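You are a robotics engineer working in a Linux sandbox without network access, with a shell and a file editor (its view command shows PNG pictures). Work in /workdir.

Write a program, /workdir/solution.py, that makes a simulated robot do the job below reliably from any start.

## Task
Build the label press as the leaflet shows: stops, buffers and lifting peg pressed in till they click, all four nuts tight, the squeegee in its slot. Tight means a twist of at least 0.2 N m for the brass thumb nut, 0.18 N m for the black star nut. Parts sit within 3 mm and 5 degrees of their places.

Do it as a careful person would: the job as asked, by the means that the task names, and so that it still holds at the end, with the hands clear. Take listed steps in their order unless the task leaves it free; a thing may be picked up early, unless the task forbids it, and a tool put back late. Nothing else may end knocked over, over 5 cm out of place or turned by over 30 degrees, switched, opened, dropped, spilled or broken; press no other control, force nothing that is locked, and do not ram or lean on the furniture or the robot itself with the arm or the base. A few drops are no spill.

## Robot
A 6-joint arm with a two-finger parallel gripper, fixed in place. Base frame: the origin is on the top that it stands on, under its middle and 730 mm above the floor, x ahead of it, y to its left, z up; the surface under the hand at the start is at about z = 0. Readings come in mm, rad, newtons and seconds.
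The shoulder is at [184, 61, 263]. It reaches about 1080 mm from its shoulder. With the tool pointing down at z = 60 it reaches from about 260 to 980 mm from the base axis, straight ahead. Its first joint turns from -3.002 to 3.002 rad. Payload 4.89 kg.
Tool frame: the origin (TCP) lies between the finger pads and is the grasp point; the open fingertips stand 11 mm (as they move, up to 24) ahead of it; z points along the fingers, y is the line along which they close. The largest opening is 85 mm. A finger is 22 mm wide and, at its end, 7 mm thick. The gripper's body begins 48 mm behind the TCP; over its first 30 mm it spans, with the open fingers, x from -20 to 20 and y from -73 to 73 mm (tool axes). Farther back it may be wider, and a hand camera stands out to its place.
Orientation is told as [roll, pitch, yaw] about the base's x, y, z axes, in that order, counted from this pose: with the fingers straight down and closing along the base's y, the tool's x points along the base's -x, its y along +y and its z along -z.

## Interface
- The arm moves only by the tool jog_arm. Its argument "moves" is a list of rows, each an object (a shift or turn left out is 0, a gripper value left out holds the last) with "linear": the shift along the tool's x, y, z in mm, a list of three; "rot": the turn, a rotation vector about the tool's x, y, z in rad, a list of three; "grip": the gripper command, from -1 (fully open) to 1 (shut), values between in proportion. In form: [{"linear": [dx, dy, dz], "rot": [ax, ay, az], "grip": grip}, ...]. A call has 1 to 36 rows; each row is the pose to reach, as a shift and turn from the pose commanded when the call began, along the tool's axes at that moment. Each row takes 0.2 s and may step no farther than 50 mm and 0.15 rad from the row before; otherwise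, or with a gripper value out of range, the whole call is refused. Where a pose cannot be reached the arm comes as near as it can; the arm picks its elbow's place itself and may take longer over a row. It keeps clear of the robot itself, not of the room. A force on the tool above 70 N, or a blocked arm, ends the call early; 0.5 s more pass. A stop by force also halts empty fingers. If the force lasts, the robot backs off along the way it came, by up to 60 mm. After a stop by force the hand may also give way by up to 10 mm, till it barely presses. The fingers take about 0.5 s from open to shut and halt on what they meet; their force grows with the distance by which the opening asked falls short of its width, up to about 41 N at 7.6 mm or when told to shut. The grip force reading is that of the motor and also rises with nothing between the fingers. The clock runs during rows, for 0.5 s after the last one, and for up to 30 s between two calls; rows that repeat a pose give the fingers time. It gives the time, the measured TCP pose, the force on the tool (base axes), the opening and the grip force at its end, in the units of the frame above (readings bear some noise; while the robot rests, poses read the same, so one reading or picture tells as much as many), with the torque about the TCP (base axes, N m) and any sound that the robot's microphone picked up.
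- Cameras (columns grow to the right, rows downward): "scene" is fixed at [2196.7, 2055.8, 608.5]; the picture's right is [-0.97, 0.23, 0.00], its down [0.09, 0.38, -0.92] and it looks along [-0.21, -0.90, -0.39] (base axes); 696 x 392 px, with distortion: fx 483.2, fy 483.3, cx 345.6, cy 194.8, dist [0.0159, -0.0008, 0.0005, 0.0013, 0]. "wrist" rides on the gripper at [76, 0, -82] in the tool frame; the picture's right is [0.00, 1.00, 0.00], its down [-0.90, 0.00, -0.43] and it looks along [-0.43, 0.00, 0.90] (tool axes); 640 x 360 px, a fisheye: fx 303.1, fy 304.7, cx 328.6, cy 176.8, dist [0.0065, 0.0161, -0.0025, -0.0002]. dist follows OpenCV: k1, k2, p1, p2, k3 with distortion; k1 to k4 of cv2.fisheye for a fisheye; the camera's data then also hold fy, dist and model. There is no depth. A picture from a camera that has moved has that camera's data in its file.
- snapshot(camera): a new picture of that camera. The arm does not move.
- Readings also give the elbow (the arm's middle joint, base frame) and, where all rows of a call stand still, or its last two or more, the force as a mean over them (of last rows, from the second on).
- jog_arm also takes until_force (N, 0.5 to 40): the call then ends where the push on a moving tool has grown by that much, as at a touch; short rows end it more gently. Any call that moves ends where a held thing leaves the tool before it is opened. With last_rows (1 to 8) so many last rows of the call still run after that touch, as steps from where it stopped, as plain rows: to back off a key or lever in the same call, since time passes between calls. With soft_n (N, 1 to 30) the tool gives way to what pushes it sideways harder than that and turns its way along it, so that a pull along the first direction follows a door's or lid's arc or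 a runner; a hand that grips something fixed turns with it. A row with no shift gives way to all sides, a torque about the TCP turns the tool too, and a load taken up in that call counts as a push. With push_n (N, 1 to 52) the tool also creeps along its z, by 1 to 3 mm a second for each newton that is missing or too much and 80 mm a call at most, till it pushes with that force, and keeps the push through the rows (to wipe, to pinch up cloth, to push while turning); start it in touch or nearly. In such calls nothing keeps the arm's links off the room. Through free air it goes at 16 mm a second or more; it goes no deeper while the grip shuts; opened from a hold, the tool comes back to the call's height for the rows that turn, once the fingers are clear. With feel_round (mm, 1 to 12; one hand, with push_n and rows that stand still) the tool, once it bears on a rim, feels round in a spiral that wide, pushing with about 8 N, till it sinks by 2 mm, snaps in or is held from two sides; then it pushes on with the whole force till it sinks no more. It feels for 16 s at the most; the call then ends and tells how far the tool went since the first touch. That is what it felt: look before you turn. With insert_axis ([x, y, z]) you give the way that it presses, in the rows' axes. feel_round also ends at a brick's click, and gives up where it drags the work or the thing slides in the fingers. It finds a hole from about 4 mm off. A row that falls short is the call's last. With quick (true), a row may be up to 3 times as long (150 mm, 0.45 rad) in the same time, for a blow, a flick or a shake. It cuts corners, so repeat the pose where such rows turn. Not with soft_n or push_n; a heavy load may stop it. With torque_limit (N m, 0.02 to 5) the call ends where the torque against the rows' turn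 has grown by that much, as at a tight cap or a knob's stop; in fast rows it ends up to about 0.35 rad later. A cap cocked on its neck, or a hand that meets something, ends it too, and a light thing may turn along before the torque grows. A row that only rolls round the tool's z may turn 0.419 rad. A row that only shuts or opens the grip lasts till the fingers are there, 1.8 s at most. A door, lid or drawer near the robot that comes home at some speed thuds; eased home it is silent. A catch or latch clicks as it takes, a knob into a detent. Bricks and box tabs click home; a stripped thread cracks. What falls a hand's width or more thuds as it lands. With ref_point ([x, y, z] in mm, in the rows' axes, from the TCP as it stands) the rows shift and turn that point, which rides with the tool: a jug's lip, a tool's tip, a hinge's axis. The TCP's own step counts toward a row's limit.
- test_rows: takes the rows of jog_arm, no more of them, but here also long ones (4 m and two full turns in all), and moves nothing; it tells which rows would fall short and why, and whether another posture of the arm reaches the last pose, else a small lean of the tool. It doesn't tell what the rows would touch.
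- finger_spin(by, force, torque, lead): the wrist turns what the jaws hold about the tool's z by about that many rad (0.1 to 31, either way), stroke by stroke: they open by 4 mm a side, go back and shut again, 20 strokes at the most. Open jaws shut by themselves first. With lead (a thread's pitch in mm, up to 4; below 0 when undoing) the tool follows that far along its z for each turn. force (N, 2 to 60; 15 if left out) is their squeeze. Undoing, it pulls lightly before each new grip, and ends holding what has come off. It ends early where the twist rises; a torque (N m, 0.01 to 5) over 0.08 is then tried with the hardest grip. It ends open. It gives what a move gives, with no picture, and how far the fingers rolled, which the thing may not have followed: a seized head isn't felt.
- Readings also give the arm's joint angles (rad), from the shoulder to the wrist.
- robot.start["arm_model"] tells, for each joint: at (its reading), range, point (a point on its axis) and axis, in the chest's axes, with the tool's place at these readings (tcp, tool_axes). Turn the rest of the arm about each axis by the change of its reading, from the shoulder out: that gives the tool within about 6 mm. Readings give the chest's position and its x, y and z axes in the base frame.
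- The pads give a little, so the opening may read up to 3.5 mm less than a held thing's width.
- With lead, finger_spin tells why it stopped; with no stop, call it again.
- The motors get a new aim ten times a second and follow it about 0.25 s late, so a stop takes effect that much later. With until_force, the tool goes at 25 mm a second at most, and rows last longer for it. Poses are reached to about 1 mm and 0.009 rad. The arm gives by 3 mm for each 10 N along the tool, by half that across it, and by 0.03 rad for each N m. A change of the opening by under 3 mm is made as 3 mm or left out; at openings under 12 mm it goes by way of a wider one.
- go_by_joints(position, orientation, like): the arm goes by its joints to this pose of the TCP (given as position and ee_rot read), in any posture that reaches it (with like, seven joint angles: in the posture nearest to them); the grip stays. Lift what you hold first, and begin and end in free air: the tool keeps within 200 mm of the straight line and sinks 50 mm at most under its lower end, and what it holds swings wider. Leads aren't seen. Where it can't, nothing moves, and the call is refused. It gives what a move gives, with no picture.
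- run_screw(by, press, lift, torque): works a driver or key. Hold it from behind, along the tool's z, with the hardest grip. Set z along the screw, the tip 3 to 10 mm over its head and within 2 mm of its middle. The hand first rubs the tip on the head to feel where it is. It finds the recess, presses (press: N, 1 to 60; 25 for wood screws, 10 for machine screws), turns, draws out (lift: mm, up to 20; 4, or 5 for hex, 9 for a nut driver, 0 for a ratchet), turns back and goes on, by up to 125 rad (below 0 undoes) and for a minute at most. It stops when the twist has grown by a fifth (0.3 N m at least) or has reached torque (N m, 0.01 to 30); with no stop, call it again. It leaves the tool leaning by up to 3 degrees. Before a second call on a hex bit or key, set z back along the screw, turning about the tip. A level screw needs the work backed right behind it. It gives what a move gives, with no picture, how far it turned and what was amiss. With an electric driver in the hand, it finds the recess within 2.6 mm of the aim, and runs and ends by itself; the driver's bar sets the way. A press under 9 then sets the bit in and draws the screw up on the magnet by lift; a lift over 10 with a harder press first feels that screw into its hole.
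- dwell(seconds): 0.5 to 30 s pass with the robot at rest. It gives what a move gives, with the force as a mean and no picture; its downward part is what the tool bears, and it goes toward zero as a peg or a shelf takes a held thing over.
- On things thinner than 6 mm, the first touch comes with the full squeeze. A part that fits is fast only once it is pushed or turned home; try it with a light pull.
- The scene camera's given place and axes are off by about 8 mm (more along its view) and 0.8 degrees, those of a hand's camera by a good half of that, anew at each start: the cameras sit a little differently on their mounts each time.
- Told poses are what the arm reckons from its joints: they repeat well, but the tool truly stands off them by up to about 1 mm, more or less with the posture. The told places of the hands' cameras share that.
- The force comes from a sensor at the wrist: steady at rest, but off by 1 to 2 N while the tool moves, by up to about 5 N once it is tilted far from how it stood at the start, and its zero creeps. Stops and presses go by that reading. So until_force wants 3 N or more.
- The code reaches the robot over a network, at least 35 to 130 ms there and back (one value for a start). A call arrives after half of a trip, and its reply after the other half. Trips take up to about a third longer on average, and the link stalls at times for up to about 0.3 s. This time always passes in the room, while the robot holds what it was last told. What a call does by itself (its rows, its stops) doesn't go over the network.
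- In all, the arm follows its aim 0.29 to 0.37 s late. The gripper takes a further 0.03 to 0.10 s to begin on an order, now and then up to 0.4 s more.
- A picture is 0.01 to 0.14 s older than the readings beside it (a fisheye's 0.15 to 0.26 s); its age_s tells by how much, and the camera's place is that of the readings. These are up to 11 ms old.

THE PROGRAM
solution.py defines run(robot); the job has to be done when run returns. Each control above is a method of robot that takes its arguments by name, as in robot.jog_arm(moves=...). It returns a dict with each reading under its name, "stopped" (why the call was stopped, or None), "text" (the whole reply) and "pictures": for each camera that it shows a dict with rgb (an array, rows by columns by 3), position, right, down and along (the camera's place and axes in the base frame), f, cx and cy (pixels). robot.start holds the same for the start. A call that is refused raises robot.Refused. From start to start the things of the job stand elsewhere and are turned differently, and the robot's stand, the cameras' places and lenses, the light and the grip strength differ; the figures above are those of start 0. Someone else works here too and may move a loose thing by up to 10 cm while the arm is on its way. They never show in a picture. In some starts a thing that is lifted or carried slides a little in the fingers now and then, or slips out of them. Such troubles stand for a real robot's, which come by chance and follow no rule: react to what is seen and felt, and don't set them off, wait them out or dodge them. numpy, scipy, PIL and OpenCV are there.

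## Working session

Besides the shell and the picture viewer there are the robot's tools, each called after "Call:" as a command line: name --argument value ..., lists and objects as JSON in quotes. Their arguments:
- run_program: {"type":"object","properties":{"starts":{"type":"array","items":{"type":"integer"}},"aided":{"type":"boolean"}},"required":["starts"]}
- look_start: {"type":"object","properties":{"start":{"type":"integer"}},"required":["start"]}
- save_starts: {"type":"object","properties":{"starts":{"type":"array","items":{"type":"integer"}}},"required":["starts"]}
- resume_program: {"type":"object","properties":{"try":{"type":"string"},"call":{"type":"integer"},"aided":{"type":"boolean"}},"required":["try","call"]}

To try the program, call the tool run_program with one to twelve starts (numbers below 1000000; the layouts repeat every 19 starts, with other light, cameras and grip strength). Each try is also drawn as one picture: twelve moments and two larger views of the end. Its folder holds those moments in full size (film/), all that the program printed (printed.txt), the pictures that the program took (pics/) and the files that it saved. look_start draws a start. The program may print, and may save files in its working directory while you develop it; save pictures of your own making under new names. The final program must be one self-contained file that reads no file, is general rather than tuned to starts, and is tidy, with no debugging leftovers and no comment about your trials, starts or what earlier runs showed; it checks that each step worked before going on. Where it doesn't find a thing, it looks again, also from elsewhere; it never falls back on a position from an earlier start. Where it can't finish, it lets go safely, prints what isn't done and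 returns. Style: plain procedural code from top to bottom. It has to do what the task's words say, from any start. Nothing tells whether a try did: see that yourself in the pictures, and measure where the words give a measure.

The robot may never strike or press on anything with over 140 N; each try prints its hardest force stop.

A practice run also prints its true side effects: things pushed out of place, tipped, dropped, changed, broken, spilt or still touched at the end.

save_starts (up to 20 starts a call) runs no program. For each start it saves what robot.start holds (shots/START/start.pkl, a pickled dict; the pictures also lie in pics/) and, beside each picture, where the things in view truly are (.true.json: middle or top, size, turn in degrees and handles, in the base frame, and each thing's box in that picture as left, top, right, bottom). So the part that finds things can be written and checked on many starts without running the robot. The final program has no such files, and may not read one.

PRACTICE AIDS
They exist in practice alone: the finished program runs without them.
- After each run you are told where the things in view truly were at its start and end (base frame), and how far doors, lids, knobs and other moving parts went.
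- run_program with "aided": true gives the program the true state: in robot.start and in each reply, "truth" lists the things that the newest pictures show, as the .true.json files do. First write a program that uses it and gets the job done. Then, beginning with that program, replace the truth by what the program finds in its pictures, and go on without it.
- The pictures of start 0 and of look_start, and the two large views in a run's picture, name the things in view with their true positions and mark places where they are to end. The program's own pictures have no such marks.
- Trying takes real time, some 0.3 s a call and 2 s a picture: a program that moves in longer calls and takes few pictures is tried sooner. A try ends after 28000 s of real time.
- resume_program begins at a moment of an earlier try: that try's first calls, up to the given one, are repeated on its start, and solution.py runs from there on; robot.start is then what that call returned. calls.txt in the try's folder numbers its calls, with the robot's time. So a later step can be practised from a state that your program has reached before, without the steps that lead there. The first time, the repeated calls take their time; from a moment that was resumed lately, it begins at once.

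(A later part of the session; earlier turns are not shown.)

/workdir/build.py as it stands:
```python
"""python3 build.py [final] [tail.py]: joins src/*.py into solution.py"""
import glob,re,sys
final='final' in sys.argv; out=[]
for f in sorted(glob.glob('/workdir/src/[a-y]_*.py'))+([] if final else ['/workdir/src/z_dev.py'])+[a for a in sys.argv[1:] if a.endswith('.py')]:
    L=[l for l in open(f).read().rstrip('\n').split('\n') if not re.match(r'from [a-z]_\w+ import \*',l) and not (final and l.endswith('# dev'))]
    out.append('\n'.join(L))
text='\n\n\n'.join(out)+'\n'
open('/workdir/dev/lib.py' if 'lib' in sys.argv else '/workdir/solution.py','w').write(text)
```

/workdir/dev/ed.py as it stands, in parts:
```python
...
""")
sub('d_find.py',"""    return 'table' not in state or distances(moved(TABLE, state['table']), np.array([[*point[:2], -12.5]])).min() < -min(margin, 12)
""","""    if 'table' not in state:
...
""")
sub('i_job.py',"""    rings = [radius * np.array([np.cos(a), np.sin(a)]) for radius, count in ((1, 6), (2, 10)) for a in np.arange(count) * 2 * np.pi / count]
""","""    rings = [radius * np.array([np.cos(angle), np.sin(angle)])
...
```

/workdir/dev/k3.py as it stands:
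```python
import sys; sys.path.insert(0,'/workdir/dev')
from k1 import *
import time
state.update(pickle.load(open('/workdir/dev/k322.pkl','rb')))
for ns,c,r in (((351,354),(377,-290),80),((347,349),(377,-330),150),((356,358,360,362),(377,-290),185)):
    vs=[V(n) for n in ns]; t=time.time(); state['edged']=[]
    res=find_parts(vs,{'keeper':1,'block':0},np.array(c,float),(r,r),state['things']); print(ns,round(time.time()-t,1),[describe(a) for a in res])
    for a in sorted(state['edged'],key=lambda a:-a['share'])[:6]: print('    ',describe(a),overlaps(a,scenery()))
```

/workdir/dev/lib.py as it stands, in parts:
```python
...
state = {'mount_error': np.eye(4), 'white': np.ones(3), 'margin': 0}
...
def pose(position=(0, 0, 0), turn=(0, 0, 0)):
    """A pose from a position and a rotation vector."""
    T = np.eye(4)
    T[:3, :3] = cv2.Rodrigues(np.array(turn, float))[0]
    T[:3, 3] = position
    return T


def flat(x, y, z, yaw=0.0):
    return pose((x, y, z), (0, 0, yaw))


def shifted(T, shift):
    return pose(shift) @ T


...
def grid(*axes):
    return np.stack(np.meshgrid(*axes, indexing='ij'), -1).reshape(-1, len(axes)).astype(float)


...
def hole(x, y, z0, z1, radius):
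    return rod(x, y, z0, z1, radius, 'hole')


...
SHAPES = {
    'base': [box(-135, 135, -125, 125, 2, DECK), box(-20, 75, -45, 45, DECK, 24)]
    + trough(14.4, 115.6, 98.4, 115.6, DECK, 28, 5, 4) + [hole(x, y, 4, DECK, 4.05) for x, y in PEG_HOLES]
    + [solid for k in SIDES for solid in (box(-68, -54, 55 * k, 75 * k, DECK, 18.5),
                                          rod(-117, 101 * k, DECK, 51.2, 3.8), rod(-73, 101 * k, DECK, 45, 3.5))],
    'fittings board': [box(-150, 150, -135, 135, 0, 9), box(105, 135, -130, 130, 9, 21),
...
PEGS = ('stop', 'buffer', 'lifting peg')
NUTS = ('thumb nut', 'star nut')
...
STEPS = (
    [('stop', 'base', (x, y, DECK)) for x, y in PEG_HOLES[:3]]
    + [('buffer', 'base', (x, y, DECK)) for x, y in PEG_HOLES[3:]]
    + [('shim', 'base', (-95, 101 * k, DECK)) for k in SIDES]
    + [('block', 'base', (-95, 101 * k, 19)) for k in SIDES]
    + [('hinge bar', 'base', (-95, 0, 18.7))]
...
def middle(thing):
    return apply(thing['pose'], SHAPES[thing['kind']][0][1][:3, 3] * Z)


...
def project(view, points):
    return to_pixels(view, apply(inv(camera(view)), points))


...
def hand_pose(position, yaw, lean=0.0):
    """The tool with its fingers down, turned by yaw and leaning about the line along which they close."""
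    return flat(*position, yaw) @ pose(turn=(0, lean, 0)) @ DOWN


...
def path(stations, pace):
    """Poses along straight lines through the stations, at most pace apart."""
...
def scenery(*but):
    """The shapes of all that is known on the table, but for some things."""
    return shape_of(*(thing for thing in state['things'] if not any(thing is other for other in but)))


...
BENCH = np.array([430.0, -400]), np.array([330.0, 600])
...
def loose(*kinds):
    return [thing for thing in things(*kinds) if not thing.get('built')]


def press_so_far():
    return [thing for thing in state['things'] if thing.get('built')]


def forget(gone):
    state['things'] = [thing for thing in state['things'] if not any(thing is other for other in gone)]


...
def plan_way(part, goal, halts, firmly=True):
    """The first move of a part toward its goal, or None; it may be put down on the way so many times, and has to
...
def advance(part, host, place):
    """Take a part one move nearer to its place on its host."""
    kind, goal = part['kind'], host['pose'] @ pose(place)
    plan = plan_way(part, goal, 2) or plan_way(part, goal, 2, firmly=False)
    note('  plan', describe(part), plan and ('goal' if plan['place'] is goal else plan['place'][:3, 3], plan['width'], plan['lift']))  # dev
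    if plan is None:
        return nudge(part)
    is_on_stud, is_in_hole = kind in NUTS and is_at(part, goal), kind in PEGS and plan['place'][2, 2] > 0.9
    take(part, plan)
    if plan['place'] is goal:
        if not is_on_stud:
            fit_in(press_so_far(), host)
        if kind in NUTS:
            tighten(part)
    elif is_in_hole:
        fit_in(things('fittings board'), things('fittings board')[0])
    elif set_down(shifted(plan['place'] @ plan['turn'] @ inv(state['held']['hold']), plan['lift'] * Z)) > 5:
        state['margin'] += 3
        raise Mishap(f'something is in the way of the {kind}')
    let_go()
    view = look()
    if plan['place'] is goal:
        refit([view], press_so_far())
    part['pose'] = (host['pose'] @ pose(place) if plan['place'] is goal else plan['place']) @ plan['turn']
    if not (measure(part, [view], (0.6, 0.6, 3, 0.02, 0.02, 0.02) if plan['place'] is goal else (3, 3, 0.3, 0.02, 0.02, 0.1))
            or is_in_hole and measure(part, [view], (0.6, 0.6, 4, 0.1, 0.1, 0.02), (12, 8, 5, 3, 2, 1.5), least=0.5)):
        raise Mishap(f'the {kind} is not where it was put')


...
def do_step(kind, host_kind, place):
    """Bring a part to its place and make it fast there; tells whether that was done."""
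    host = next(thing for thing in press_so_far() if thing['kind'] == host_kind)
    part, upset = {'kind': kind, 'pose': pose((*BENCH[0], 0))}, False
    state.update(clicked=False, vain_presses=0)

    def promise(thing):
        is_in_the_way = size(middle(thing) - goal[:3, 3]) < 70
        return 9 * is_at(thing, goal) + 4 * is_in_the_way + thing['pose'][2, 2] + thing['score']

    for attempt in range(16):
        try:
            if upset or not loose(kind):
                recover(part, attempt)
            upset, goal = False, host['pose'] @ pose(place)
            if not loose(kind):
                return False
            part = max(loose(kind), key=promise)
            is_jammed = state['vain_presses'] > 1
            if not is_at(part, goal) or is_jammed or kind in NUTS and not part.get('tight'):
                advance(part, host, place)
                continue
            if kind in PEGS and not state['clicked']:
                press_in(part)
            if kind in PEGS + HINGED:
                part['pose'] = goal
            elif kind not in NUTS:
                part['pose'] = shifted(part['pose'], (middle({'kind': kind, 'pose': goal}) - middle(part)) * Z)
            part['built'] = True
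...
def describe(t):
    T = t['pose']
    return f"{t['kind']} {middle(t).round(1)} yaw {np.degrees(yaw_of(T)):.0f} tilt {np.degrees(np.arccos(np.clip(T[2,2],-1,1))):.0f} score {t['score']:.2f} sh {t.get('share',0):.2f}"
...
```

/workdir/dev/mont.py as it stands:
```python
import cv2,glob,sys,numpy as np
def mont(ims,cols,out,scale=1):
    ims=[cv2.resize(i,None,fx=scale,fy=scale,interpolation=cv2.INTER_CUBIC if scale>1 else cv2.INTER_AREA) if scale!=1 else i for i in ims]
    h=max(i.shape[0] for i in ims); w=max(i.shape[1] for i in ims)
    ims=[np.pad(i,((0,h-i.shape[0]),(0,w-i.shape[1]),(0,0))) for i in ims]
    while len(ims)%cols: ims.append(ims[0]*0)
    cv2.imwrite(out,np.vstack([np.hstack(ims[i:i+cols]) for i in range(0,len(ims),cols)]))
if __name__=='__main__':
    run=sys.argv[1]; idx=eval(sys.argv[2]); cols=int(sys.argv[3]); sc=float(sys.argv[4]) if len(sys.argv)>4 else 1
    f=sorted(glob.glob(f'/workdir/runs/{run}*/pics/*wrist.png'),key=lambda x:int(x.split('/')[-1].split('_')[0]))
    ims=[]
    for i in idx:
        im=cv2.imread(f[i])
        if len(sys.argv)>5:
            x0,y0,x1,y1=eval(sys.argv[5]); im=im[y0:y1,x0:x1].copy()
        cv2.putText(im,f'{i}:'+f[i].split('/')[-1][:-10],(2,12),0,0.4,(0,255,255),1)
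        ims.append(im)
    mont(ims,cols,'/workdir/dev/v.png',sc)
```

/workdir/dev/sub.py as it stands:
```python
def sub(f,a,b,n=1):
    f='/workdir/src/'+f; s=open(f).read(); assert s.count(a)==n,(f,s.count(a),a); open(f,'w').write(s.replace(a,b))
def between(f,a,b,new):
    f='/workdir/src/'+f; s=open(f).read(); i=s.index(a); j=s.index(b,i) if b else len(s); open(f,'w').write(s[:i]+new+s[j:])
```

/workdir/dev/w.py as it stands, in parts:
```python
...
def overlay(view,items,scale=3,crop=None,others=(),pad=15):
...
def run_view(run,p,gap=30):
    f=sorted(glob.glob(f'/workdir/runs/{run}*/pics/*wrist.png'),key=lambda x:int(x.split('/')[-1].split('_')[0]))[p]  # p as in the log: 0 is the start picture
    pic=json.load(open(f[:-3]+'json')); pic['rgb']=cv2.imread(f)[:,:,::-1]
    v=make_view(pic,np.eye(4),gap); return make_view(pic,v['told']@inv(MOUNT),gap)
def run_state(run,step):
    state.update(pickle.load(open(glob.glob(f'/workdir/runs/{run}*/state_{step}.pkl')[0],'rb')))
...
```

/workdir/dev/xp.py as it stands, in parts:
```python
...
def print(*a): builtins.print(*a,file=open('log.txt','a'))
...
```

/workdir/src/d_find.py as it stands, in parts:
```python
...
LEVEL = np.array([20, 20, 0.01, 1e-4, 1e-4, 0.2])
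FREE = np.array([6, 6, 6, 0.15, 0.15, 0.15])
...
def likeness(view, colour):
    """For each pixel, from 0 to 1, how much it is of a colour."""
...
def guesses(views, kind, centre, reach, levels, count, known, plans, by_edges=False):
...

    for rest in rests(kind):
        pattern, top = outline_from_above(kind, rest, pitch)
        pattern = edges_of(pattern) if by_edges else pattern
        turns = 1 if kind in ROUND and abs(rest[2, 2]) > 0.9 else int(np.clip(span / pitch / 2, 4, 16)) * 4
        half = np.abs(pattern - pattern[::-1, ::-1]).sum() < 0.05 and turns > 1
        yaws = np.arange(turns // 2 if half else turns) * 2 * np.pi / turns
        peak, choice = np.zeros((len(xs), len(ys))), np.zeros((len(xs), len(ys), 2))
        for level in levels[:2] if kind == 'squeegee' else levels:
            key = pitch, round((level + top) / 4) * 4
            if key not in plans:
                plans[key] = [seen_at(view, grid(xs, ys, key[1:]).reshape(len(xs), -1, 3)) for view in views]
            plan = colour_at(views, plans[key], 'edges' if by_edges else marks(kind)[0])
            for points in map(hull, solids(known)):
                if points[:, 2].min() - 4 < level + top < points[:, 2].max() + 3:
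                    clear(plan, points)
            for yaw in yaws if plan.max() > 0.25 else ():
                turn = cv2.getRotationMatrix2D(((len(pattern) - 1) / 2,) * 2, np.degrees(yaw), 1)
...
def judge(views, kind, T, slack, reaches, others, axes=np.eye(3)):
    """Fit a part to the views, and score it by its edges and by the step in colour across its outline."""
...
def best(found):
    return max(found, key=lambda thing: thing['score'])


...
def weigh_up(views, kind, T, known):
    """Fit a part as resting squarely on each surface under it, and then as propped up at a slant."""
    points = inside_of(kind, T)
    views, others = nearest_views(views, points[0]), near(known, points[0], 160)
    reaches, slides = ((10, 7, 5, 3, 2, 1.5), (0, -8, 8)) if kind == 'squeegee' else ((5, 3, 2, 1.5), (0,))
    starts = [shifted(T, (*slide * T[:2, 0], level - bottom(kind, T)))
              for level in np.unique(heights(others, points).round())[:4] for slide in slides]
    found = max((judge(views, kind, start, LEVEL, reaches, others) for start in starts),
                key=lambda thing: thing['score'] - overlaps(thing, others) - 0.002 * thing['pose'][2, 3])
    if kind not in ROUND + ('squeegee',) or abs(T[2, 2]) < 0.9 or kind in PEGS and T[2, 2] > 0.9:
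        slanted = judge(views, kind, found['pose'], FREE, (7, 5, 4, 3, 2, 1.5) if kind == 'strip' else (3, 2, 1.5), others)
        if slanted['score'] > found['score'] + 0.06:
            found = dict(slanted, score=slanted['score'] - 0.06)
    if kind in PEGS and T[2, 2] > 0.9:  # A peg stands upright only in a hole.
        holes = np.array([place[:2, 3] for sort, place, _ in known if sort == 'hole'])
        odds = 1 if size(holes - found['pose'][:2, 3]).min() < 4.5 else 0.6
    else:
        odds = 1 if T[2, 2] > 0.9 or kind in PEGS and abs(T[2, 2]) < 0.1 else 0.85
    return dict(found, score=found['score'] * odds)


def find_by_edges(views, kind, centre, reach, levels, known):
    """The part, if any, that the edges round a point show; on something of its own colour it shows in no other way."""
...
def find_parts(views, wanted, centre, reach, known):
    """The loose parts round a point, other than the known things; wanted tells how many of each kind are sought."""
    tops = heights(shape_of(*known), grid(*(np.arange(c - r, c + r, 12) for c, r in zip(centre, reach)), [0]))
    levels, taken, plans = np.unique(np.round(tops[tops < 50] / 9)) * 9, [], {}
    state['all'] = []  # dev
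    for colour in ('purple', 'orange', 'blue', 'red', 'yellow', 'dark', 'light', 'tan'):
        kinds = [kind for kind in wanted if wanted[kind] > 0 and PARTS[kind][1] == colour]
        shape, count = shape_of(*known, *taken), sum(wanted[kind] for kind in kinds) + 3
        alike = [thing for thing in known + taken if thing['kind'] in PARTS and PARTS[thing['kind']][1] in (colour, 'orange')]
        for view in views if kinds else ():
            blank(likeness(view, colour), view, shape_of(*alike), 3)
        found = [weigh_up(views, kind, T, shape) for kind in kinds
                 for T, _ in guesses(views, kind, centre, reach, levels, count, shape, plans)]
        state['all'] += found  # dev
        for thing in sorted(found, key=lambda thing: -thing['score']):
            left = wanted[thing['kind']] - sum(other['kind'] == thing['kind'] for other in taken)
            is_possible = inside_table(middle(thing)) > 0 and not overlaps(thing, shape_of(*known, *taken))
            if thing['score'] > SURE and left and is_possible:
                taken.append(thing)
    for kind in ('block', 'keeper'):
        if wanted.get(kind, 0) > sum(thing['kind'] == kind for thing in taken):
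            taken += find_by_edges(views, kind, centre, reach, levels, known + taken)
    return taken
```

Call:
run_program --starts '[322,325,326,327]'

```text
start 322: the program ran to its end; ended at 1656 s after 617 calls; force stops 0; side effects: none; picture: runs/071_start322/film.png
truly, at the start (base frame, mm): press base middle [442.0, -339.0, 26.0], turned 90.0 degrees; blue shim middle [417.0, -129.0, 20.0], turned 90.0 degrees; white bearing block middle [317.0, -64.0, 16.0], turned -5.0 degrees; keeper plate middle [417.0, -9.0, 21.0], turned 90.0 degrees; blue shim middle [417.0, -69.0, 20.0], turned 90.0 degrees; white bearing block middle [330.0, 16.0, 16.0], turned 180.0 degrees; keeper plate middle [417.0, 51.0, 21.0], turned 90.0 degrees; hinge bar middle [529.0, -669.0, 31.0], turned 87.0 degrees; label screen middle [354.0, -728.0, 18.0], turned -116.0 degrees; orange clamp strip middle [596.0, -672.0, 21.0], turned 87.0 degrees; small squeegee middle [371.0, -557.0, 38.0], turned 87.0 degrees; red lay stop middle [524.0, -155.0, 16.0], turned -3.0 degrees; red lay stop middle [562.0, -105.0, 22.0], turned 90.0 degrees; red lay stop middle [562.0, -61.0, 22.0], turned 90.0 degrees; black buffer middle [562.0, -17.0, 23.0], turned 90.0 degrees; black buffer middle [562.0, 27.0, 23.0], turned 90.0 degrees
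truly, at the end (base frame, mm): press base middle [441.0, -338.0, 26.0], turned 89.0 degrees; white bearing block middle [345.0, -437.0, 26.0], turned 90.0 degrees; keeper plate middle [346.0, -437.0, 38.0], turned 89.0 degrees; blue shim middle [347.0, -236.0, 17.0], turned 89.0 degrees; white bearing block middle [347.0, -236.0, 26.0], turned 90.0 degrees; keeper plate middle [347.0, -235.0, 38.0], turned 90.0 degrees; hinge bar middle [363.0, -336.0, 41.0], turned 90.0 degrees; label screen middle [461.0, -336.0, 36.0], turned 89.0 degrees; orange clamp strip middle [376.0, -336.0, 49.0], turned 90.0 degrees; small squeegee middle [371.0, -557.0, 38.0], turned 87.0 degrees; brass thumb nut middle [323.0, -437.0, 50.0], turned 76.0 degrees; brass thumb nut middle [325.0, -235.0, 50.0], turned -100.0 degrees; black star nut middle [377.0, -381.0, 61.0], turned -117.0 degrees; black star nut middle [415.0, -202.0, 15.0], turned -106.0 degrees; yellow lifting peg middle [484.0, -158.0, 20.0], turned 107.0 degrees; fittings board middle [442.0, -39.0, 11.0], turned 90.0 degrees
truly, parts that move: white proof box left lid wing turns from 90 (shut) to 0 (open) degrees: 0 at the start, 0 to 0 on the way, 0 at the end
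stop: the stop did not click
block: the block is not where it was
hinge bar: the hand was stopped on its way
keeper: dropped on purpose
keeper: the hand was stopped as it rose
strip: dropped on purpose
star nut: dropped on purpose
star nut: the star nut is not where it was
star nut: the star nut is not where it was
Not done: star nut, lifting peg, squeegee

start 325: the program ran to its end; ended at 1340 s after 725 calls; force stops 0; side effects: none; picture: runs/071_start325/film.png
truly, at the start (base frame, mm): press base middle [466.0, -426.0, 26.0], turned -91.0 degrees; blue shim middle [416.0, -229.0, 20.0], turned 90.0 degrees; white bearing block middle [329.0, -194.0, 16.0], turned -180.0 degrees; keeper plate middle [416.0, -109.0, 21.0], turned 90.0 degrees; blue shim middle [416.0, -169.0, 20.0], turned 90.0 degrees; white bearing block middle [323.0, -107.0, 16.0], turned -67.0 degrees; keeper plate middle [416.0, -49.0, 21.0], turned 90.0 degrees; hinge bar middle [523.0, -728.0, 31.0], turned 91.0 degrees; label screen middle [346.0, -859.0, 18.0], turned -41.0 degrees; orange clamp strip middle [590.0, -727.0, 21.0], turned 91.0 degrees; small squeegee middle [387.0, -699.0, 38.0], turned -102.0 degrees; red lay stop middle [398.0, -264.0, 16.0], turned 172.0 degrees; red lay stop middle [530.0, -101.0, 16.0], turned 47.0 degrees; red lay stop middle [342.0, -247.0, 16.0], turned -163.0 degrees; black buffer middle [562.0, -160.0, 23.0], turned -65.0 degrees; black buffer middle [490.0, -108.0, 18.0], turned 70.0 degrees
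truly, at the end (base frame, mm): press base middle [466.0, -426.0, 26.0], turned -91.0 degrees; white bearing block middle [563.0, -327.0, 26.0], turned -91.0 degrees; keeper plate middle [563.0, -326.0, 37.0], turned 89.0 degrees; blue shim middle [559.0, -528.0, 16.0], turned 89.0 degrees; white bearing block middle [559.0, -529.0, 26.0], turned -91.0 degrees; keeper plate middle [487.0, -645.0, 22.0], turned -107.0 degrees; hinge bar middle [544.0, -427.0, 41.0], turned -91.0 degrees; label screen middle [346.0, -859.0, 18.0], turned -41.0 degrees; orange clamp strip middle [590.0, -727.0, 21.0], turned 91.0 degrees; small squeegee middle [387.0, -699.0, 38.0], turned -102.0 degrees; red lay stop middle [495.0, -401.0, 15.0], turned -23.0 degrees; red lay stop middle [494.0, -451.0, 15.0], turned 2.0 degrees; red lay stop middle [437.0, -372.0, 15.0], turned 60.0 degrees; black buffer middle [361.0, -483.0, 16.0], turned -117.0 degrees; black star nut middle [342.0, -37.0, 17.0], turned -111.0 degrees; yellow lifting peg middle [561.0, -28.0, 28.0], turned 90.0 degrees
truly, parts that move: white proof box left lid wing turns from 90 (shut) to 0 (open) degrees: 0 at the start, 0 to 0 on the way, 0 at the end; white proof box left back ear turns from 90 (shut) to 0 (open) degrees: 0 at the start, 0 to 0 on the way, 0 at the end
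stop: the hand was stopped on its way
stop: the hand was stopped on its way
stop: the stop is not where it was put
block: dropped on purpose
keeper: dropped on purpose
Not done: keeper, thumb nut, thumb nut, screen, strip, star nut, star nut, lifting peg, squeegee

start 326: the program ran to its end; ended at 2383 s after 982 calls; force stops 0; side effects: none; picture: runs/071_start326/film.png
truly, at the start (base frame, mm): press base middle [506.0, -432.0, 26.0], turned -176.0 degrees; blue shim middle [417.0, -229.0, 20.0], turned 90.0 degrees; white bearing block middle [343.0, -238.0, 16.0], turned -17.0 degrees; keeper plate middle [417.0, -109.0, 21.0], turned 90.0 degrees; blue shim middle [417.0, -169.0, 20.0], turned 90.0 degrees; white bearing block middle [322.0, -64.0, 16.0], turned 4.0 degrees; keeper plate middle [417.0, -49.0, 21.0], turned 90.0 degrees; hinge bar middle [524.0, -739.0, 31.0], turned 90.0 degrees; label screen middle [328.0, -864.0, 18.0], turned 36.0 degrees; orange clamp strip middle [594.0, -702.0, 19.0], turned 79.0 degrees; small squeegee middle [362.0, -634.0, 38.0], turned 90.0 degrees; red lay stop middle [562.0, -249.0, 22.0], turned 90.0 degrees; red lay stop middle [562.0, -205.0, 22.0], turned 90.0 degrees; red lay stop middle [327.0, -151.0, 16.0], turned -100.0 degrees; black buffer middle [562.0, -117.0, 23.0], turned 90.0 degrees; black buffer middle [562.0, -73.0, 23.0], turned 90.0 degrees
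truly, at the end (base frame, mm): press base middle [505.0, -431.0, 26.0], turned -176.0 degrees; white bearing block middle [613.0, -519.0, 26.0], turned 4.0 degrees; keeper plate middle [612.0, -518.0, 38.0], turned -176.0 degrees; blue shim middle [411.0, -533.0, 17.0], turned 4.0 degrees; white bearing block middle [412.0, -534.0, 26.0], turned 4.0 degrees; keeper plate middle [412.0, -534.0, 38.0], turned -176.0 degrees; hinge bar middle [511.0, -509.0, 41.0], turned -176.0 degrees; label screen middle [503.0, -412.0, 36.0], turned -175.0 degrees; orange clamp strip middle [511.0, -496.0, 49.0], turned 5.0 degrees; small squeegee middle [394.0, -374.0, 43.0], turned 4.0 degrees; brass thumb nut middle [614.0, -540.0, 50.0], turned -43.0 degrees; brass thumb nut middle [413.0, -555.0, 50.0], turned 31.0 degrees; black star nut middle [555.0, -492.0, 61.0], turned 54.0 degrees; yellow lifting peg middle [496.0, -328.0, 52.0], turned 167.0 degrees; press leaflet middle [145.0, -361.0, 133.0], turned 90.0 degrees; fittings board middle [442.0, -139.0, 11.0], turned 90.0 degrees
truly, parts that move: white proof box left side turns from 90 (shut) to 0 (open) degrees: 0 at the start, 0 to 0 on the way, 0 at the end; white proof box left lid wing turns from 90 (shut) to 0 (open) degrees: 0 at the start, 0 to 0 on the way, 0 at the end; white proof box left back ear turns from 90 (shut) to 0 (open) degrees: 0 at the start, 0 to 0 on the way, 0 at the end
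block: dropped on purpose
block: dropped on purpose
block: the block is not where it was
block: the block does not go in
block: the block does not go in
keeper: dropped on purpose
keeper: the keeper is not where it was
keeper: the keeper is not where it was
keeper: dropped on purpose
thumb nut: dropped on purpose
strip: dropped on purpose
lifting peg: dropped on purpose
squeegee: dropped on purpose
The press is built.

start 327: the program ran to its end; ended at 2153 s after 863 calls; force stops 0; side effects: none; picture: runs/071_start327/film.png
truly, at the start (base frame, mm): press base middle [442.0, -439.0, 26.0], turned 90.0 degrees; blue shim middle [417.0, -229.0, 20.0], turned 90.0 degrees; white bearing block middle [330.0, -194.0, 16.0], turned 180.0 degrees; keeper plate middle [417.0, -109.0, 21.0], turned 90.0 degrees; blue shim middle [417.0, -169.0, 20.0], turned 90.0 degrees; white bearing block middle [330.0, -84.0, 16.0], turned 180.0 degrees; keeper plate middle [417.0, -49.0, 21.0], turned 90.0 degrees; hinge bar middle [539.0, -860.0, 31.0], turned 83.0 degrees; label screen middle [361.0, -849.0, 18.0], turned 109.0 degrees; orange clamp strip middle [626.0, -730.0, 11.0], turned -105.0 degrees; small squeegee middle [371.0, -656.0, 38.0], turned 88.0 degrees; red lay stop middle [493.0, -199.0, 16.0], turned -61.0 degrees; red lay stop middle [475.0, -160.0, 16.0], turned 105.0 degrees; red lay stop middle [341.0, -263.0, 16.0], turned 170.0 degrees; black buffer middle [524.0, -72.0, 18.0], turned 164.0 degrees; black buffer middle [562.0, -73.0, 23.0], turned 90.0 degrees
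truly, at the end (base frame, mm): press base middle [442.0, -438.0, 26.0], turned 90.0 degrees; blue shim middle [348.0, -336.0, 16.0], turned 89.0 degrees; white bearing block middle [348.0, -335.0, 26.0], turned -91.0 degrees; keeper plate middle [348.0, -337.0, 38.0], turned 89.0 degrees; hinge bar middle [365.0, -437.0, 41.0], turned 90.0 degrees; label screen middle [462.0, -437.0, 36.0], turned 90.0 degrees; orange clamp strip middle [379.0, -437.0, 49.0], turned -90.0 degrees; small squeegee middle [442.0, -451.0, 37.0], turned -2.0 degrees; brass thumb nut middle [325.0, -336.0, 50.0], turned 115.0 degrees; black star nut middle [379.0, -392.0, 61.0], turned -46.0 degrees; yellow lifting peg middle [546.0, -438.0, 52.0], turned 61.0 degrees; fittings board middle [442.0, -139.0, 11.0], turned 90.0 degrees
truly, parts that move: white proof box left lid wing turns from 90 (shut) to 0 (open) degrees: 0 at the start, 0 to 0 on the way, 0 at the end; white proof box left back ear turns from 90 (shut) to 0 (open) degrees: 0 at the start, 0 to 0 on the way, 0 at the end; white proof box lid turns from 90 (shut) to 0 (open) degrees: 0 at the start, 0 to 0 on the way, 0 at the end
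keeper: dropped on purpose
keeper: dropped on purpose
keeper: the hand was stopped as it rose
keeper: the hand was stopped as it rose
star nut: dropped on purpose
star nut: dropped on purpose
squeegee: dropped on purpose
Not done: squeegee
```

```bash
cd /workdir; for r in 322 325 327; do echo == $r; n=$(grep -n INJECT runs/071_start$r/log.txt | tail -1 | cut -d: -f1); tail -n +$n runs/071_start$r/log.txt | grep -v "refit\|final" | cut -c1-190 | head -24; done
```

```text
== 322
[2015s c554 p114]   INJECT drop star nut at [-26.66 158.89  97.67]
[2017s c557 p114]   MISHAP dropped on purpose
[2026s c567 p118]    measure star nut [ 0.95 -0.89 -1.04] [ 2.27 12.33 -0.03] 0.05 0.19 0.06
[2027s c567 p118]    search star nut [ 413.3  -177.89] 57.6 ['star nut [ 414.2 -204.3   11. ] yaw 0 tilt 0 score 0.35 sh 0.41']
[2029s c567 p118]   plan star nut [ 414.2 -204.3   11. ] yaw 0 tilt 0 score 0.35 sh 0.41 (array([ 480., -640.,    9.]), np.float64(25.2), np.float64(-0.0))
[2034s c571 p119]    measure star nut [ 0.07 -0.49  0.01] [1.26 0.24 0.  ] 0.3 0.43 0.49
[2034s c571 p119]   MISHAP the star nut is not where it was
[2043s c581 p123]    measure star nut [-0.08  0.27  0.09] [ 5.06 -5.81  0.04] 0.32 0.45 0.5
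[2044s c581 p123]    search star nut [ 414.23 -204.35] 57.6 []
[2052s c589 p127]    search star nut [ 414.23 -204.35] 162.6 ['star nut [ 413.7 -204.5   11. ] yaw -0 tilt 0 score 0.33 sh 0.41']
[2054s c589 p127]   plan star nut [ 413.7 -204.5   11. ] yaw -0 tilt 0 score 0.33 sh 0.41 (array([ 480., -640.,    9.]), np.float64(25.2), np.float64(-0.0))
[2059s c593 p128]    measure star nut [ 0.47 -0.56  0.  ] [-1.43  0.    0.  ] 0.29 0.42 0.47
[2059s c593 p128]   MISHAP the star nut is not where it was
[2069s c603 p132]    measure star nut [0.2  0.4  0.21] [10.05 -5.19  0.04] 0.33 0.48 0.47
[2069s c603 p132]    search star nut [ 413.68 -204.54] 57.6 ['star nut [ 413.8 -204.2   11. ] yaw 0 tilt 0 score 0.35 sh 0.50']
[2087s c615 p138]   board fittings board [441.7 -39.1   4.5] yaw -0 tilt 0 score 0.99 sh 0.00
[2092s c617 p138] END 17
== 325
[ 783s c440 p89]   INJECT drop keeper at [ -71.71 -142.34   98.26]
[ 786s c443 p89]   MISHAP dropped on purpose
[ 795s c453 p93]    measure keeper [-1.64 -1.43 -1.58] [20.    7.57 14.2 ] 0.0 0.12 0
[ 796s c453 p93]    search keeper [ 541.02 -284.53] 80.47 ['keeper [ 416.2 -108.4   21. ] yaw 0 tilt 0 score 0.73 sh 0.91', 'keeper [ 541.1 -296.4   13. ] yaw 179 tilt 90 score 0.34 sh 0.73'
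[ 800s c453 p93]   plan keeper [ 541.1 -296.4   13. ] yaw 179 tilt 90 score 0.34 sh 0.73 (array([ 492., -644.,   22.]), np.float64(66.0), np.float64(-0.0))
[ 805s c457 p94]    measure keeper [-0.42 -0.25 -0.01] [-11.04  -3.16   8.41] 0.46 0.76 0.37
[ 808s c459 p94]    pick short -0.27 [-0.4, 0.4, -0.8]
[ 809s c460 p94]    gap 65.9 66.0 [-0.2, 1.2, -0.2]
[ 823s c467 p95]    measure keeper [ 0.24  0.37 -0.08] [  4.04 -11.57  -1.22] 0.48 0.74 0.42
[ 823s c467 p95]   plan keeper [ 416.2 -108.4   21. ] yaw 0 tilt 0 score 0.73 sh 0.91 ('goal', np.float64(66.0), np.float64(-0.0))
[ 828s c472 p96]    measure keeper [-0.15  0.07 -0.2 ] [16.37 -1.61 -1.68] 0.67 0.93 0.52
[ 830s c474 p96]    pick short -0.03 [-0.3, -0.8, 0.2]
[ 832s c475 p96]    gap 65.9 66.0 [-0.2, 0.0, 4.0]
[ 840s c479 p97]    slid [-0.41 -1.28 -4.1 ] 0.44 0.72
[ 840s c479 p97]    measure keeper [-0.06 -0.01 -0.01] [-0.16 -0.07 -0.21] 0.0 0.69 0
[ 848s c481 p97]    fit_in 0 (0, 0) left -0.88 depth -0.7 [0.4, -0.3, -0.3] [0.0, 0.04, 0.05]
[ 852s c484 p98]    measure keeper [-0.21  0.09 -0.87] [-6.83 -0.2  -4.6 ] 0.19 0.91 0.04
[ 852s c484 p98] STEP 11 ('keeper', 'base', (-95, 101, 33.8))
[ 855s c484 p98]   plan keeper [ 488.2 -643.7   21.9] yaw -88 tilt 91 score 0.34 sh 0.73 (array([ 492., -644.,   22.]), np.float64(8.0), np.float64(-0.0))
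[ 862s c488 p99]    measure keeper [-0.54 -0.11  0.  ] [-4.   -6.06 -8.  ] 0.57 0.91 0.4
[ 864s c490 p99]    pick short -0.5 [-0.1, -0.6, -0.2]
[ 866s c491 p99]    gap 8.0 8.0 [0.4, -0.4, -0.6]
[ 878s c498 p100]    measure keeper [-0.73  0.11 -0.02] [  3.69  -1.77 -10.25] 0.53 0.84 0.39
[ 882s c498 p100]   plan keeper [ 487.3 -644.    22. ] yaw 91 tilt 90 score 0.34 sh 0.73 (array([ 492., -644.,   22.]), np.float64(8.0), np.float64(-0.0))
== 327
[2351s c756 p152]   INJECT drop squeegee at [  1.31 -48.25  98.18]
[2354s c759 p152]   MISHAP dropped on purpose
[2362s c769 p156]    measure squeegee [ 0.37 -3.82  2.34] [-73.06 -40.23 -27.65] 0.13 0.3 0.19
[2366s c769 p156]    search squeegee [ 441.97 -486.22] 90.71 []
[2375s c777 p160]    search squeegee [ 441.97 -486.22] 195.71 []
[2385s c785 p164]    search squeegee [ 530.4  -439.02] 185.71 []
[2395s c793 p168]    search squeegee [ 320.4  -439.15] 185.71 []
[2405s c801 p172]    search squeegee [ 530.55 -679.02] 185.71 []
[2414s c809 p176]    search squeegee [ 320.55 -679.15] 185.71 []
[2426s c817 p180]    search squeegee [ 530.26 -199.02] 185.71 []
[2436s c825 p184]    search squeegee [ 320.26 -199.15] 185.71 []
[2456s c836 p188]    search squeegee [ 530.7  -919.02] 185.71 []
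[2468s c845 p192]    search squeegee [ 320.7  -919.15] 185.71 []
[2480s c853 p196]    search squeegee [530.11  40.98] 185.71 []
[2491s c861 p200]    search squeegee [320.11  40.85] 185.71 []
[2492s c863 p200] END 19
```

```bash
cd /workdir; grep -n "plan keeper\|MISHAP\|END" runs/071_start325/log.txt | tail -14 | cut -c1-170; python3 - <<'E'
import sys; sys.path.insert(0,'/workdir/dev')
from w import *
ims=[]
for run,p,pt in (('071_start322',119,(415,-202,15)),('071_start322',131,(415,-202,15)),('071_start325',99,(488,-644,22)),('071_start327',155,(442,-451,37)),('071_start327',156,(442,-451,37)),('071_start327',158,(442,-451,37))):
    v=run_view(run,p); u=project(v,np.array([pt],float))[0].astype(int); h=60 if '322' in run else 110
    im=np.pad(v['rgb'].astype(np.uint8),((h,h),(h,h),(0,0)))[u[1]:u[1]+2*h,u[0]:u[0]+2*h,::-1]
    ims.append(cv2.resize(im,(360,360),interpolation=cv2.INTER_CUBIC))
cv2.imwrite('/workdir/dev/v.png',np.vstack([np.hstack(ims[:3]),np.hstack(ims[3:])]))
E
```

```text
273:[ 933s c528 p104]   plan keeper [ 487.5 -644.1   22. ] yaw 91 tilt 90 score 0.34 sh 0.73 (array([ 492., -644.,   22.]), np.float64(8.0), np.float64(-0.0))
278:[ 960s c543 p106]   plan keeper [ 487.5 -644.1   22. ] yaw 92 tilt 90 score 0.34 sh 0.73 (array([ 492., -644.,   22.]), np.float64(8.0), np.float64(-0.0))
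283:[ 985s c558 p108]   plan keeper [ 487.7 -644.6   22. ] yaw 91 tilt 90 score 0.34 sh 0.73 (array([ 492., -644.,   22.]), np.float64(8.0), np.float64(-0.0))
288:[1009s c573 p110]   plan keeper [ 487.2 -644.6   22. ] yaw 92 tilt 90 score 0.34 sh 0.73 (array([ 492., -644.,   22.]), np.float64(8.0), np.float64(-0.0))
293:[1033s c588 p112]   plan keeper [ 488.2 -643.7   22. ] yaw 91 tilt 90 score 0.34 sh 0.73 (array([ 492., -644.,   22.]), np.float64(8.0), np.float64(-0.0))
298:[1058s c603 p114]   plan keeper [ 488.2 -643.9   22. ] yaw 91 tilt 90 score 0.34 sh 0.73 (array([ 492., -644.,   22.]), np.float64(8.0), np.float64(-0.0))
303:[1087s c618 p116]   plan keeper [ 487.3 -644.1   22. ] yaw 91 tilt 90 score 0.34 sh 0.73 (array([ 492., -644.,   22.]), np.float64(8.0), np.float64(-0.0))
308:[1113s c633 p118]   plan keeper [ 487.7 -644.6   22. ] yaw 92 tilt 90 score 0.34 sh 0.73 (array([ 492., -644.,   22.]), np.float64(8.0), np.float64(-0.0))
313:[1139s c648 p120]   plan keeper [ 488.  -643.4   22. ] yaw 91 tilt 90 score 0.34 sh 0.73 (array([ 492., -644.,   22.]), np.float64(8.0), np.float64(-0.0))
318:[1164s c663 p122]   plan keeper [ 488.  -644.3   22. ] yaw 92 tilt 91 score 0.34 sh 0.73 (array([ 492., -644.,   22.]), np.float64(8.0), np.float64(-0.0))
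323:[1189s c678 p124]   plan keeper [ 488.3 -643.6   22. ] yaw 92 tilt 90 score 0.34 sh 0.73 (array([ 492., -644.,   22.]), np.float64(8.0), np.float64(-0.0))
328:[1214s c693 p126]   plan keeper [ 487.5 -644.1   21.9] yaw 91 tilt 90 score 0.34 sh 0.73 (array([ 492., -644.,   22.]), np.float64(8.0), np.float64(-0.0))
333:[1239s c708 p128]   plan keeper [ 487.6 -644.3   22. ] yaw 91 tilt 90 score 0.34 sh 0.73 (array([ 492., -644.,   22.]), np.float64(8.0), np.float64(-0.0))
350:[1263s c725 p130] END 11
```

View /workdir/dev/v.png

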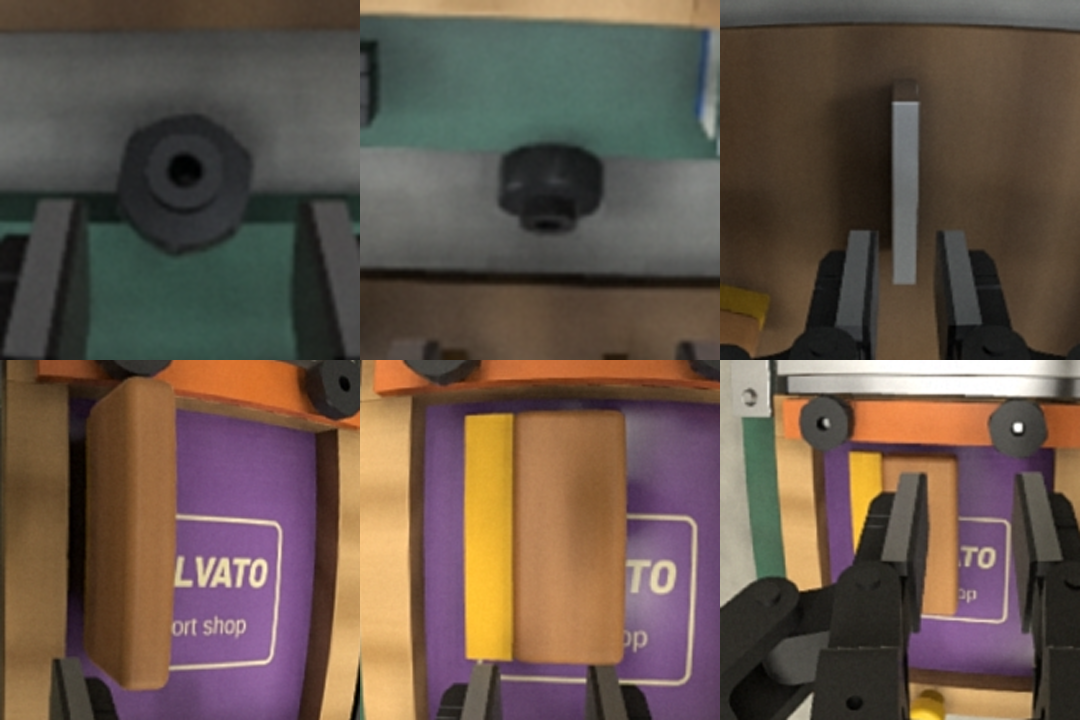

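```bash
cd /workdir; python3 - <<'E'
import sys; sys.path.insert(0,'/workdir/dev')
from sub import *
sub('i_job.py',"    plan = plan_way(part, goal, 2) or plan_way(part, goal, 2, firmly=False)\n",
"    plan = plan_way(part, goal, 1) or plan_way(part, goal, 2) or plan_way(part, goal, 2, firmly=False)\n")
sub('i_job.py',"""    part, upset = {'kind': kind, 'pose': pose((*BENCH[0], 0))}, False
""","""    part, upset, vain_searches = {'kind': kind, 'pose': pose((*BENCH[0], 0))}, False, 0
""")
sub('i_job.py',"""            if not loose(kind):
                return False
""","""            if not loose(kind):
                vain_searches += 1
                if vain_searches > 1:
                    return False
                continue
""")
sub('d_find.py',"        for level in levels[:2] if kind == 'squeegee' else levels:\n","        for level in levels:\n")
sub('d_find.py',"""        found = [weigh_up(views, kind, T, shape) for kind in kinds
""","""        if colour == 'tan' and not any(thing['kind'] == 'screen' and thing.get('built') for thing in known):
            levels = levels[:2]  # Till then the squeegee has not been moved, and the screen's frame looks much like it.
        found = [weigh_up(views, kind, T, shape) for kind in kinds
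""")
sub('d_find.py',"""    for kind in ('block', 'keeper'):
        if wanted.get(kind, 0) > sum(thing['kind'] == kind for thing in taken):
            taken += find_by_edges(views, kind, centre, reach, levels, known + taken)
""","""        for kind in kinds if colour == 'light' else ():
            if kind != 'hinge bar' and wanted[kind] > sum(thing['kind'] == kind for thing in taken):
                taken += find_by_edges(views, kind, centre, reach, levels, known + taken)
""")
sub('d_find.py',"""    if kind in PEGS and T[2, 2] > 0.9:  # A peg stands upright only in a hole.
""","""    if kind in NUTS and found['share'] < 0.6 and found['contrast'] > 0.3:  # It may lean on something.
        starts = [flat(*middle(found), yaw) @ pose(turn=tilt * Y) @ pose(-11 * Z)
                  for yaw, tilt in grid(np.arange(8) * np.pi / 4, (0.7, 2.4))]
        leaning = best([judge(views, kind, start, 2 * FREE, (7, 5, 4, 3, 2, 1.5), others) for start in starts])
        found = leaning if leaning['share'] > max(found['share'] + 0.15, 0.6) else found
    if kind in PEGS and T[2, 2] > 0.9:  # A peg stands upright only in a hole.
""")
E
cat > dev/k4.py <<'E'
import sys; sys.path.insert(0,'/workdir/dev')
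from w import *
import time
def test(run,step,kind,sets,c,r,goal):
    run_state(run,step); state['held']=None
    forget(loose(kind)); part=None
    for ps in sets:
        vs=[run_view(run,p,10) for p in ps]; t=time.time()
        res=find_parts(vs,{kind:1},np.array(c,float),(r,r),state['things']); print(ps,round(time.time()-t,1),[describe(a) for a in res])
        for a in sorted(state['all'],key=lambda a:-a['score'])[:3]: print('    ',describe(a))
        if res and part is None: part=res[0]; ims.append(cv2.resize(overlay(vs[-1],[(SHAPES[kind],part['pose'])],4,True),(300,300)))
    return part
ims=[]
def planit(part,step):
    state['things'].append(part); k,h,p=STEPS[step]; goal=next(t for t in press_so_far() if t['kind']==h)['pose']@pose(p)
    for i in range(4):
        t=time.time(); plan=plan_way(part,goal,1) or plan_way(part,goal,2) or plan_way(part,goal,2,False)
        print('plan',round(time.time()-t,1),plan and ('goal' if plan['place'] is goal else (plan['place'][:3,3],plan['place'][2,2].round(2)),plan['width']))
        if not plan or plan['place'] is goal: break
        part['pose']=plan['place']@plan['turn']
import lib
lib.tool=lambda: hand_pose((450,-400,200),0)
p=test('071_start322',17,'star nut',[(115,116,117,118),(120,121,122,123),(129,130,131,132)],(413,-190),58,None)
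if p: planit(p,17)
p=test('071_start327',19,'squeegee',[(153,154,155,156),(157,158,159,160)],(442,-470),120,None)
if p: planit(p,19)
run_state('071_start325',11); p=loose('keeper')[0]; forget([p]); planit(p,11)
cv2.imwrite('/workdir/dev/v.png',np.hstack(ims))
E
python3 dev/k4.py 2>&1 | tail -50; python3 dev/k3.py | grep -v "^   "
```

```text
(115, 116, 117, 118) 4.8 ['star nut [ 414.4 -204.    12.5] yaw 90 tilt 134 score 0.68 sh 0.79']
     star nut [ 414.4 -204.    12.5] yaw 90 tilt 134 score 0.68 sh 0.79
     star nut [ 414.4 -204.    12.5] yaw 90 tilt 134 score 0.57 sh 0.79
     star nut [ 414.4 -204.    12.5] yaw 90 tilt 134 score 0.57 sh 0.79
(120, 121, 122, 123) 4.9 ['star nut [ 414.3 -203.9   13.1] yaw 90 tilt 134 score 0.60 sh 0.75']
     star nut [ 414.3 -203.9   13.1] yaw 90 tilt 134 score 0.60 sh 0.75
     star nut [ 414.3 -203.9   13.1] yaw 90 tilt 134 score 0.51 sh 0.76
     star nut [ 414.3 -203.9   13.1] yaw 90 tilt 134 score 0.51 sh 0.75
(129, 130, 131, 132) 5.4 ['star nut [ 414.1 -204.    13.3] yaw 90 tilt 133 score 0.62 sh 0.79']
     star nut [ 414.1 -204.    13.3] yaw 90 tilt 133 score 0.62 sh 0.79
     star nut [ 414.1 -204.    13.3] yaw 90 tilt 133 score 0.53 sh 0.79
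     star nut [ 414.1 -204.    13.3] yaw 90 tilt 133 score 0.53 sh 0.79
plan 21.7 ((array([ 480. , -640. ,   21.6]), np.float64(0.0)), np.float64(25.2))
plan 2.2 ((array([ 480., -640.,    9.]), np.float64(1.0)), np.float64(25.2))
plan 1.5 ('goal', np.float64(25.2))
(153, 154, 155, 156) 6.7 ['squeegee [ 441.8 -486.4   65.8] yaw -0 tilt 0 score 0.36 sh 0.64']
     squeegee [ 441.8 -486.4   65.8] yaw -0 tilt 0 score 0.36 sh 0.64
     squeegee [ 448.7 -443.1   36. ] yaw 180 tilt 90 score 0.10 sh 0.31
     squeegee [ 448.7 -443.    36. ] yaw -0 tilt 90 score 0.09 sh 0.30
(157, 158, 159, 160) 4.0 ['squeegee [ 438.1 -443.    36. ] yaw 179 tilt 90 score 0.41 sh 0.69']
     squeegee [ 438.1 -443.    36. ] yaw 179 tilt 90 score 0.41 sh 0.69
     squeegee [ 438.1 -443.    36. ] yaw -0 tilt 90 score 0.37 sh 0.63
     squeegee [ 452.3 -459.5   65.8] yaw 0 tilt 0 score 0.21 sh 0.45
plan 1.0 ('goal', np.float64(16.0))
plan 3.4 ((array([ 340.  , -224.  ,    8.98]), np.float64(1.0)), np.float64(66.0))
plan 0.1 ('goal', np.float64(66.0))
(351, 354) 1.5 ['keeper [ 376.6 -276.    36.7] yaw 3 tilt 18 score 0.40 sh 0.91']
(347, 349) 1.9 ['keeper [ 376.3 -275.7   35.4] yaw 3 tilt 17 score 0.40 sh 0.92']
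(356, 358, 360, 362) 2.7 ['keeper [ 376.5 -275.8   36. ] yaw 3 tilt 18 score 0.37 sh 0.88']
```

View /workdir/dev/v.png

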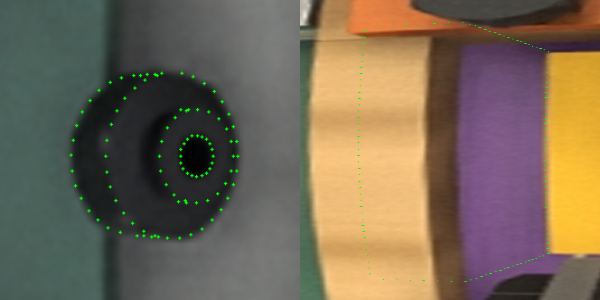

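```bash
cd /workdir; cat > dev/k5.py <<'E'
import sys; sys.path.insert(0,'/workdir/dev')
from w import *
run='071_start327'; run_state(run,19); forget(loose('squeegee'))
vs=[run_view(run,p,10) for p in (153,154,155,156)]
T=flat(442,-443,36,0)@pose(turn=(-np.pi/2,0,0))@pose((0,0,-37.75))
for x in (436,442,448):
  s=judge(vs,'squeegee',shifted(T,(x-442,0,0)),LEVEL,(10,7,5,3,2,1.5),scenery()); print(describe(s),s['contrast'])
rows=[]
for v in vs[:4]:
    u=project(v,np.array([[442,-450,40.]]))[0].astype(int); h=150
    def crop(im): return cv2.resize(np.pad(im,((h,h),(h,h),(0,0)))[u[1]:u[1]+2*h,u[0]:u[0]+2*h],(300,300))
    rows.append(np.vstack([crop(overlay(v,[(SHAPES['squeegee'],s['pose'])],1,others=scenery())),crop(np.uint8(255*likeness(v,'tan'))[...,None].repeat(3,2))]))
cv2.imwrite('/workdir/dev/v.png',np.hstack(rows))
E
python3 dev/k5.py
```

```text
squeegee [ 434.6 -443.1   36. ] yaw -0 tilt 90 score 0.05 sh 0.28 0.03200553208215873
squeegee [ 442.1 -443.1   36. ] yaw -0 tilt 90 score 0.14 sh 0.31 0.20486702473686477
squeegee [ 448.7 -443.1   36. ] yaw -0 tilt 90 score 0.11 sh 0.31 0.12942805575187674
```

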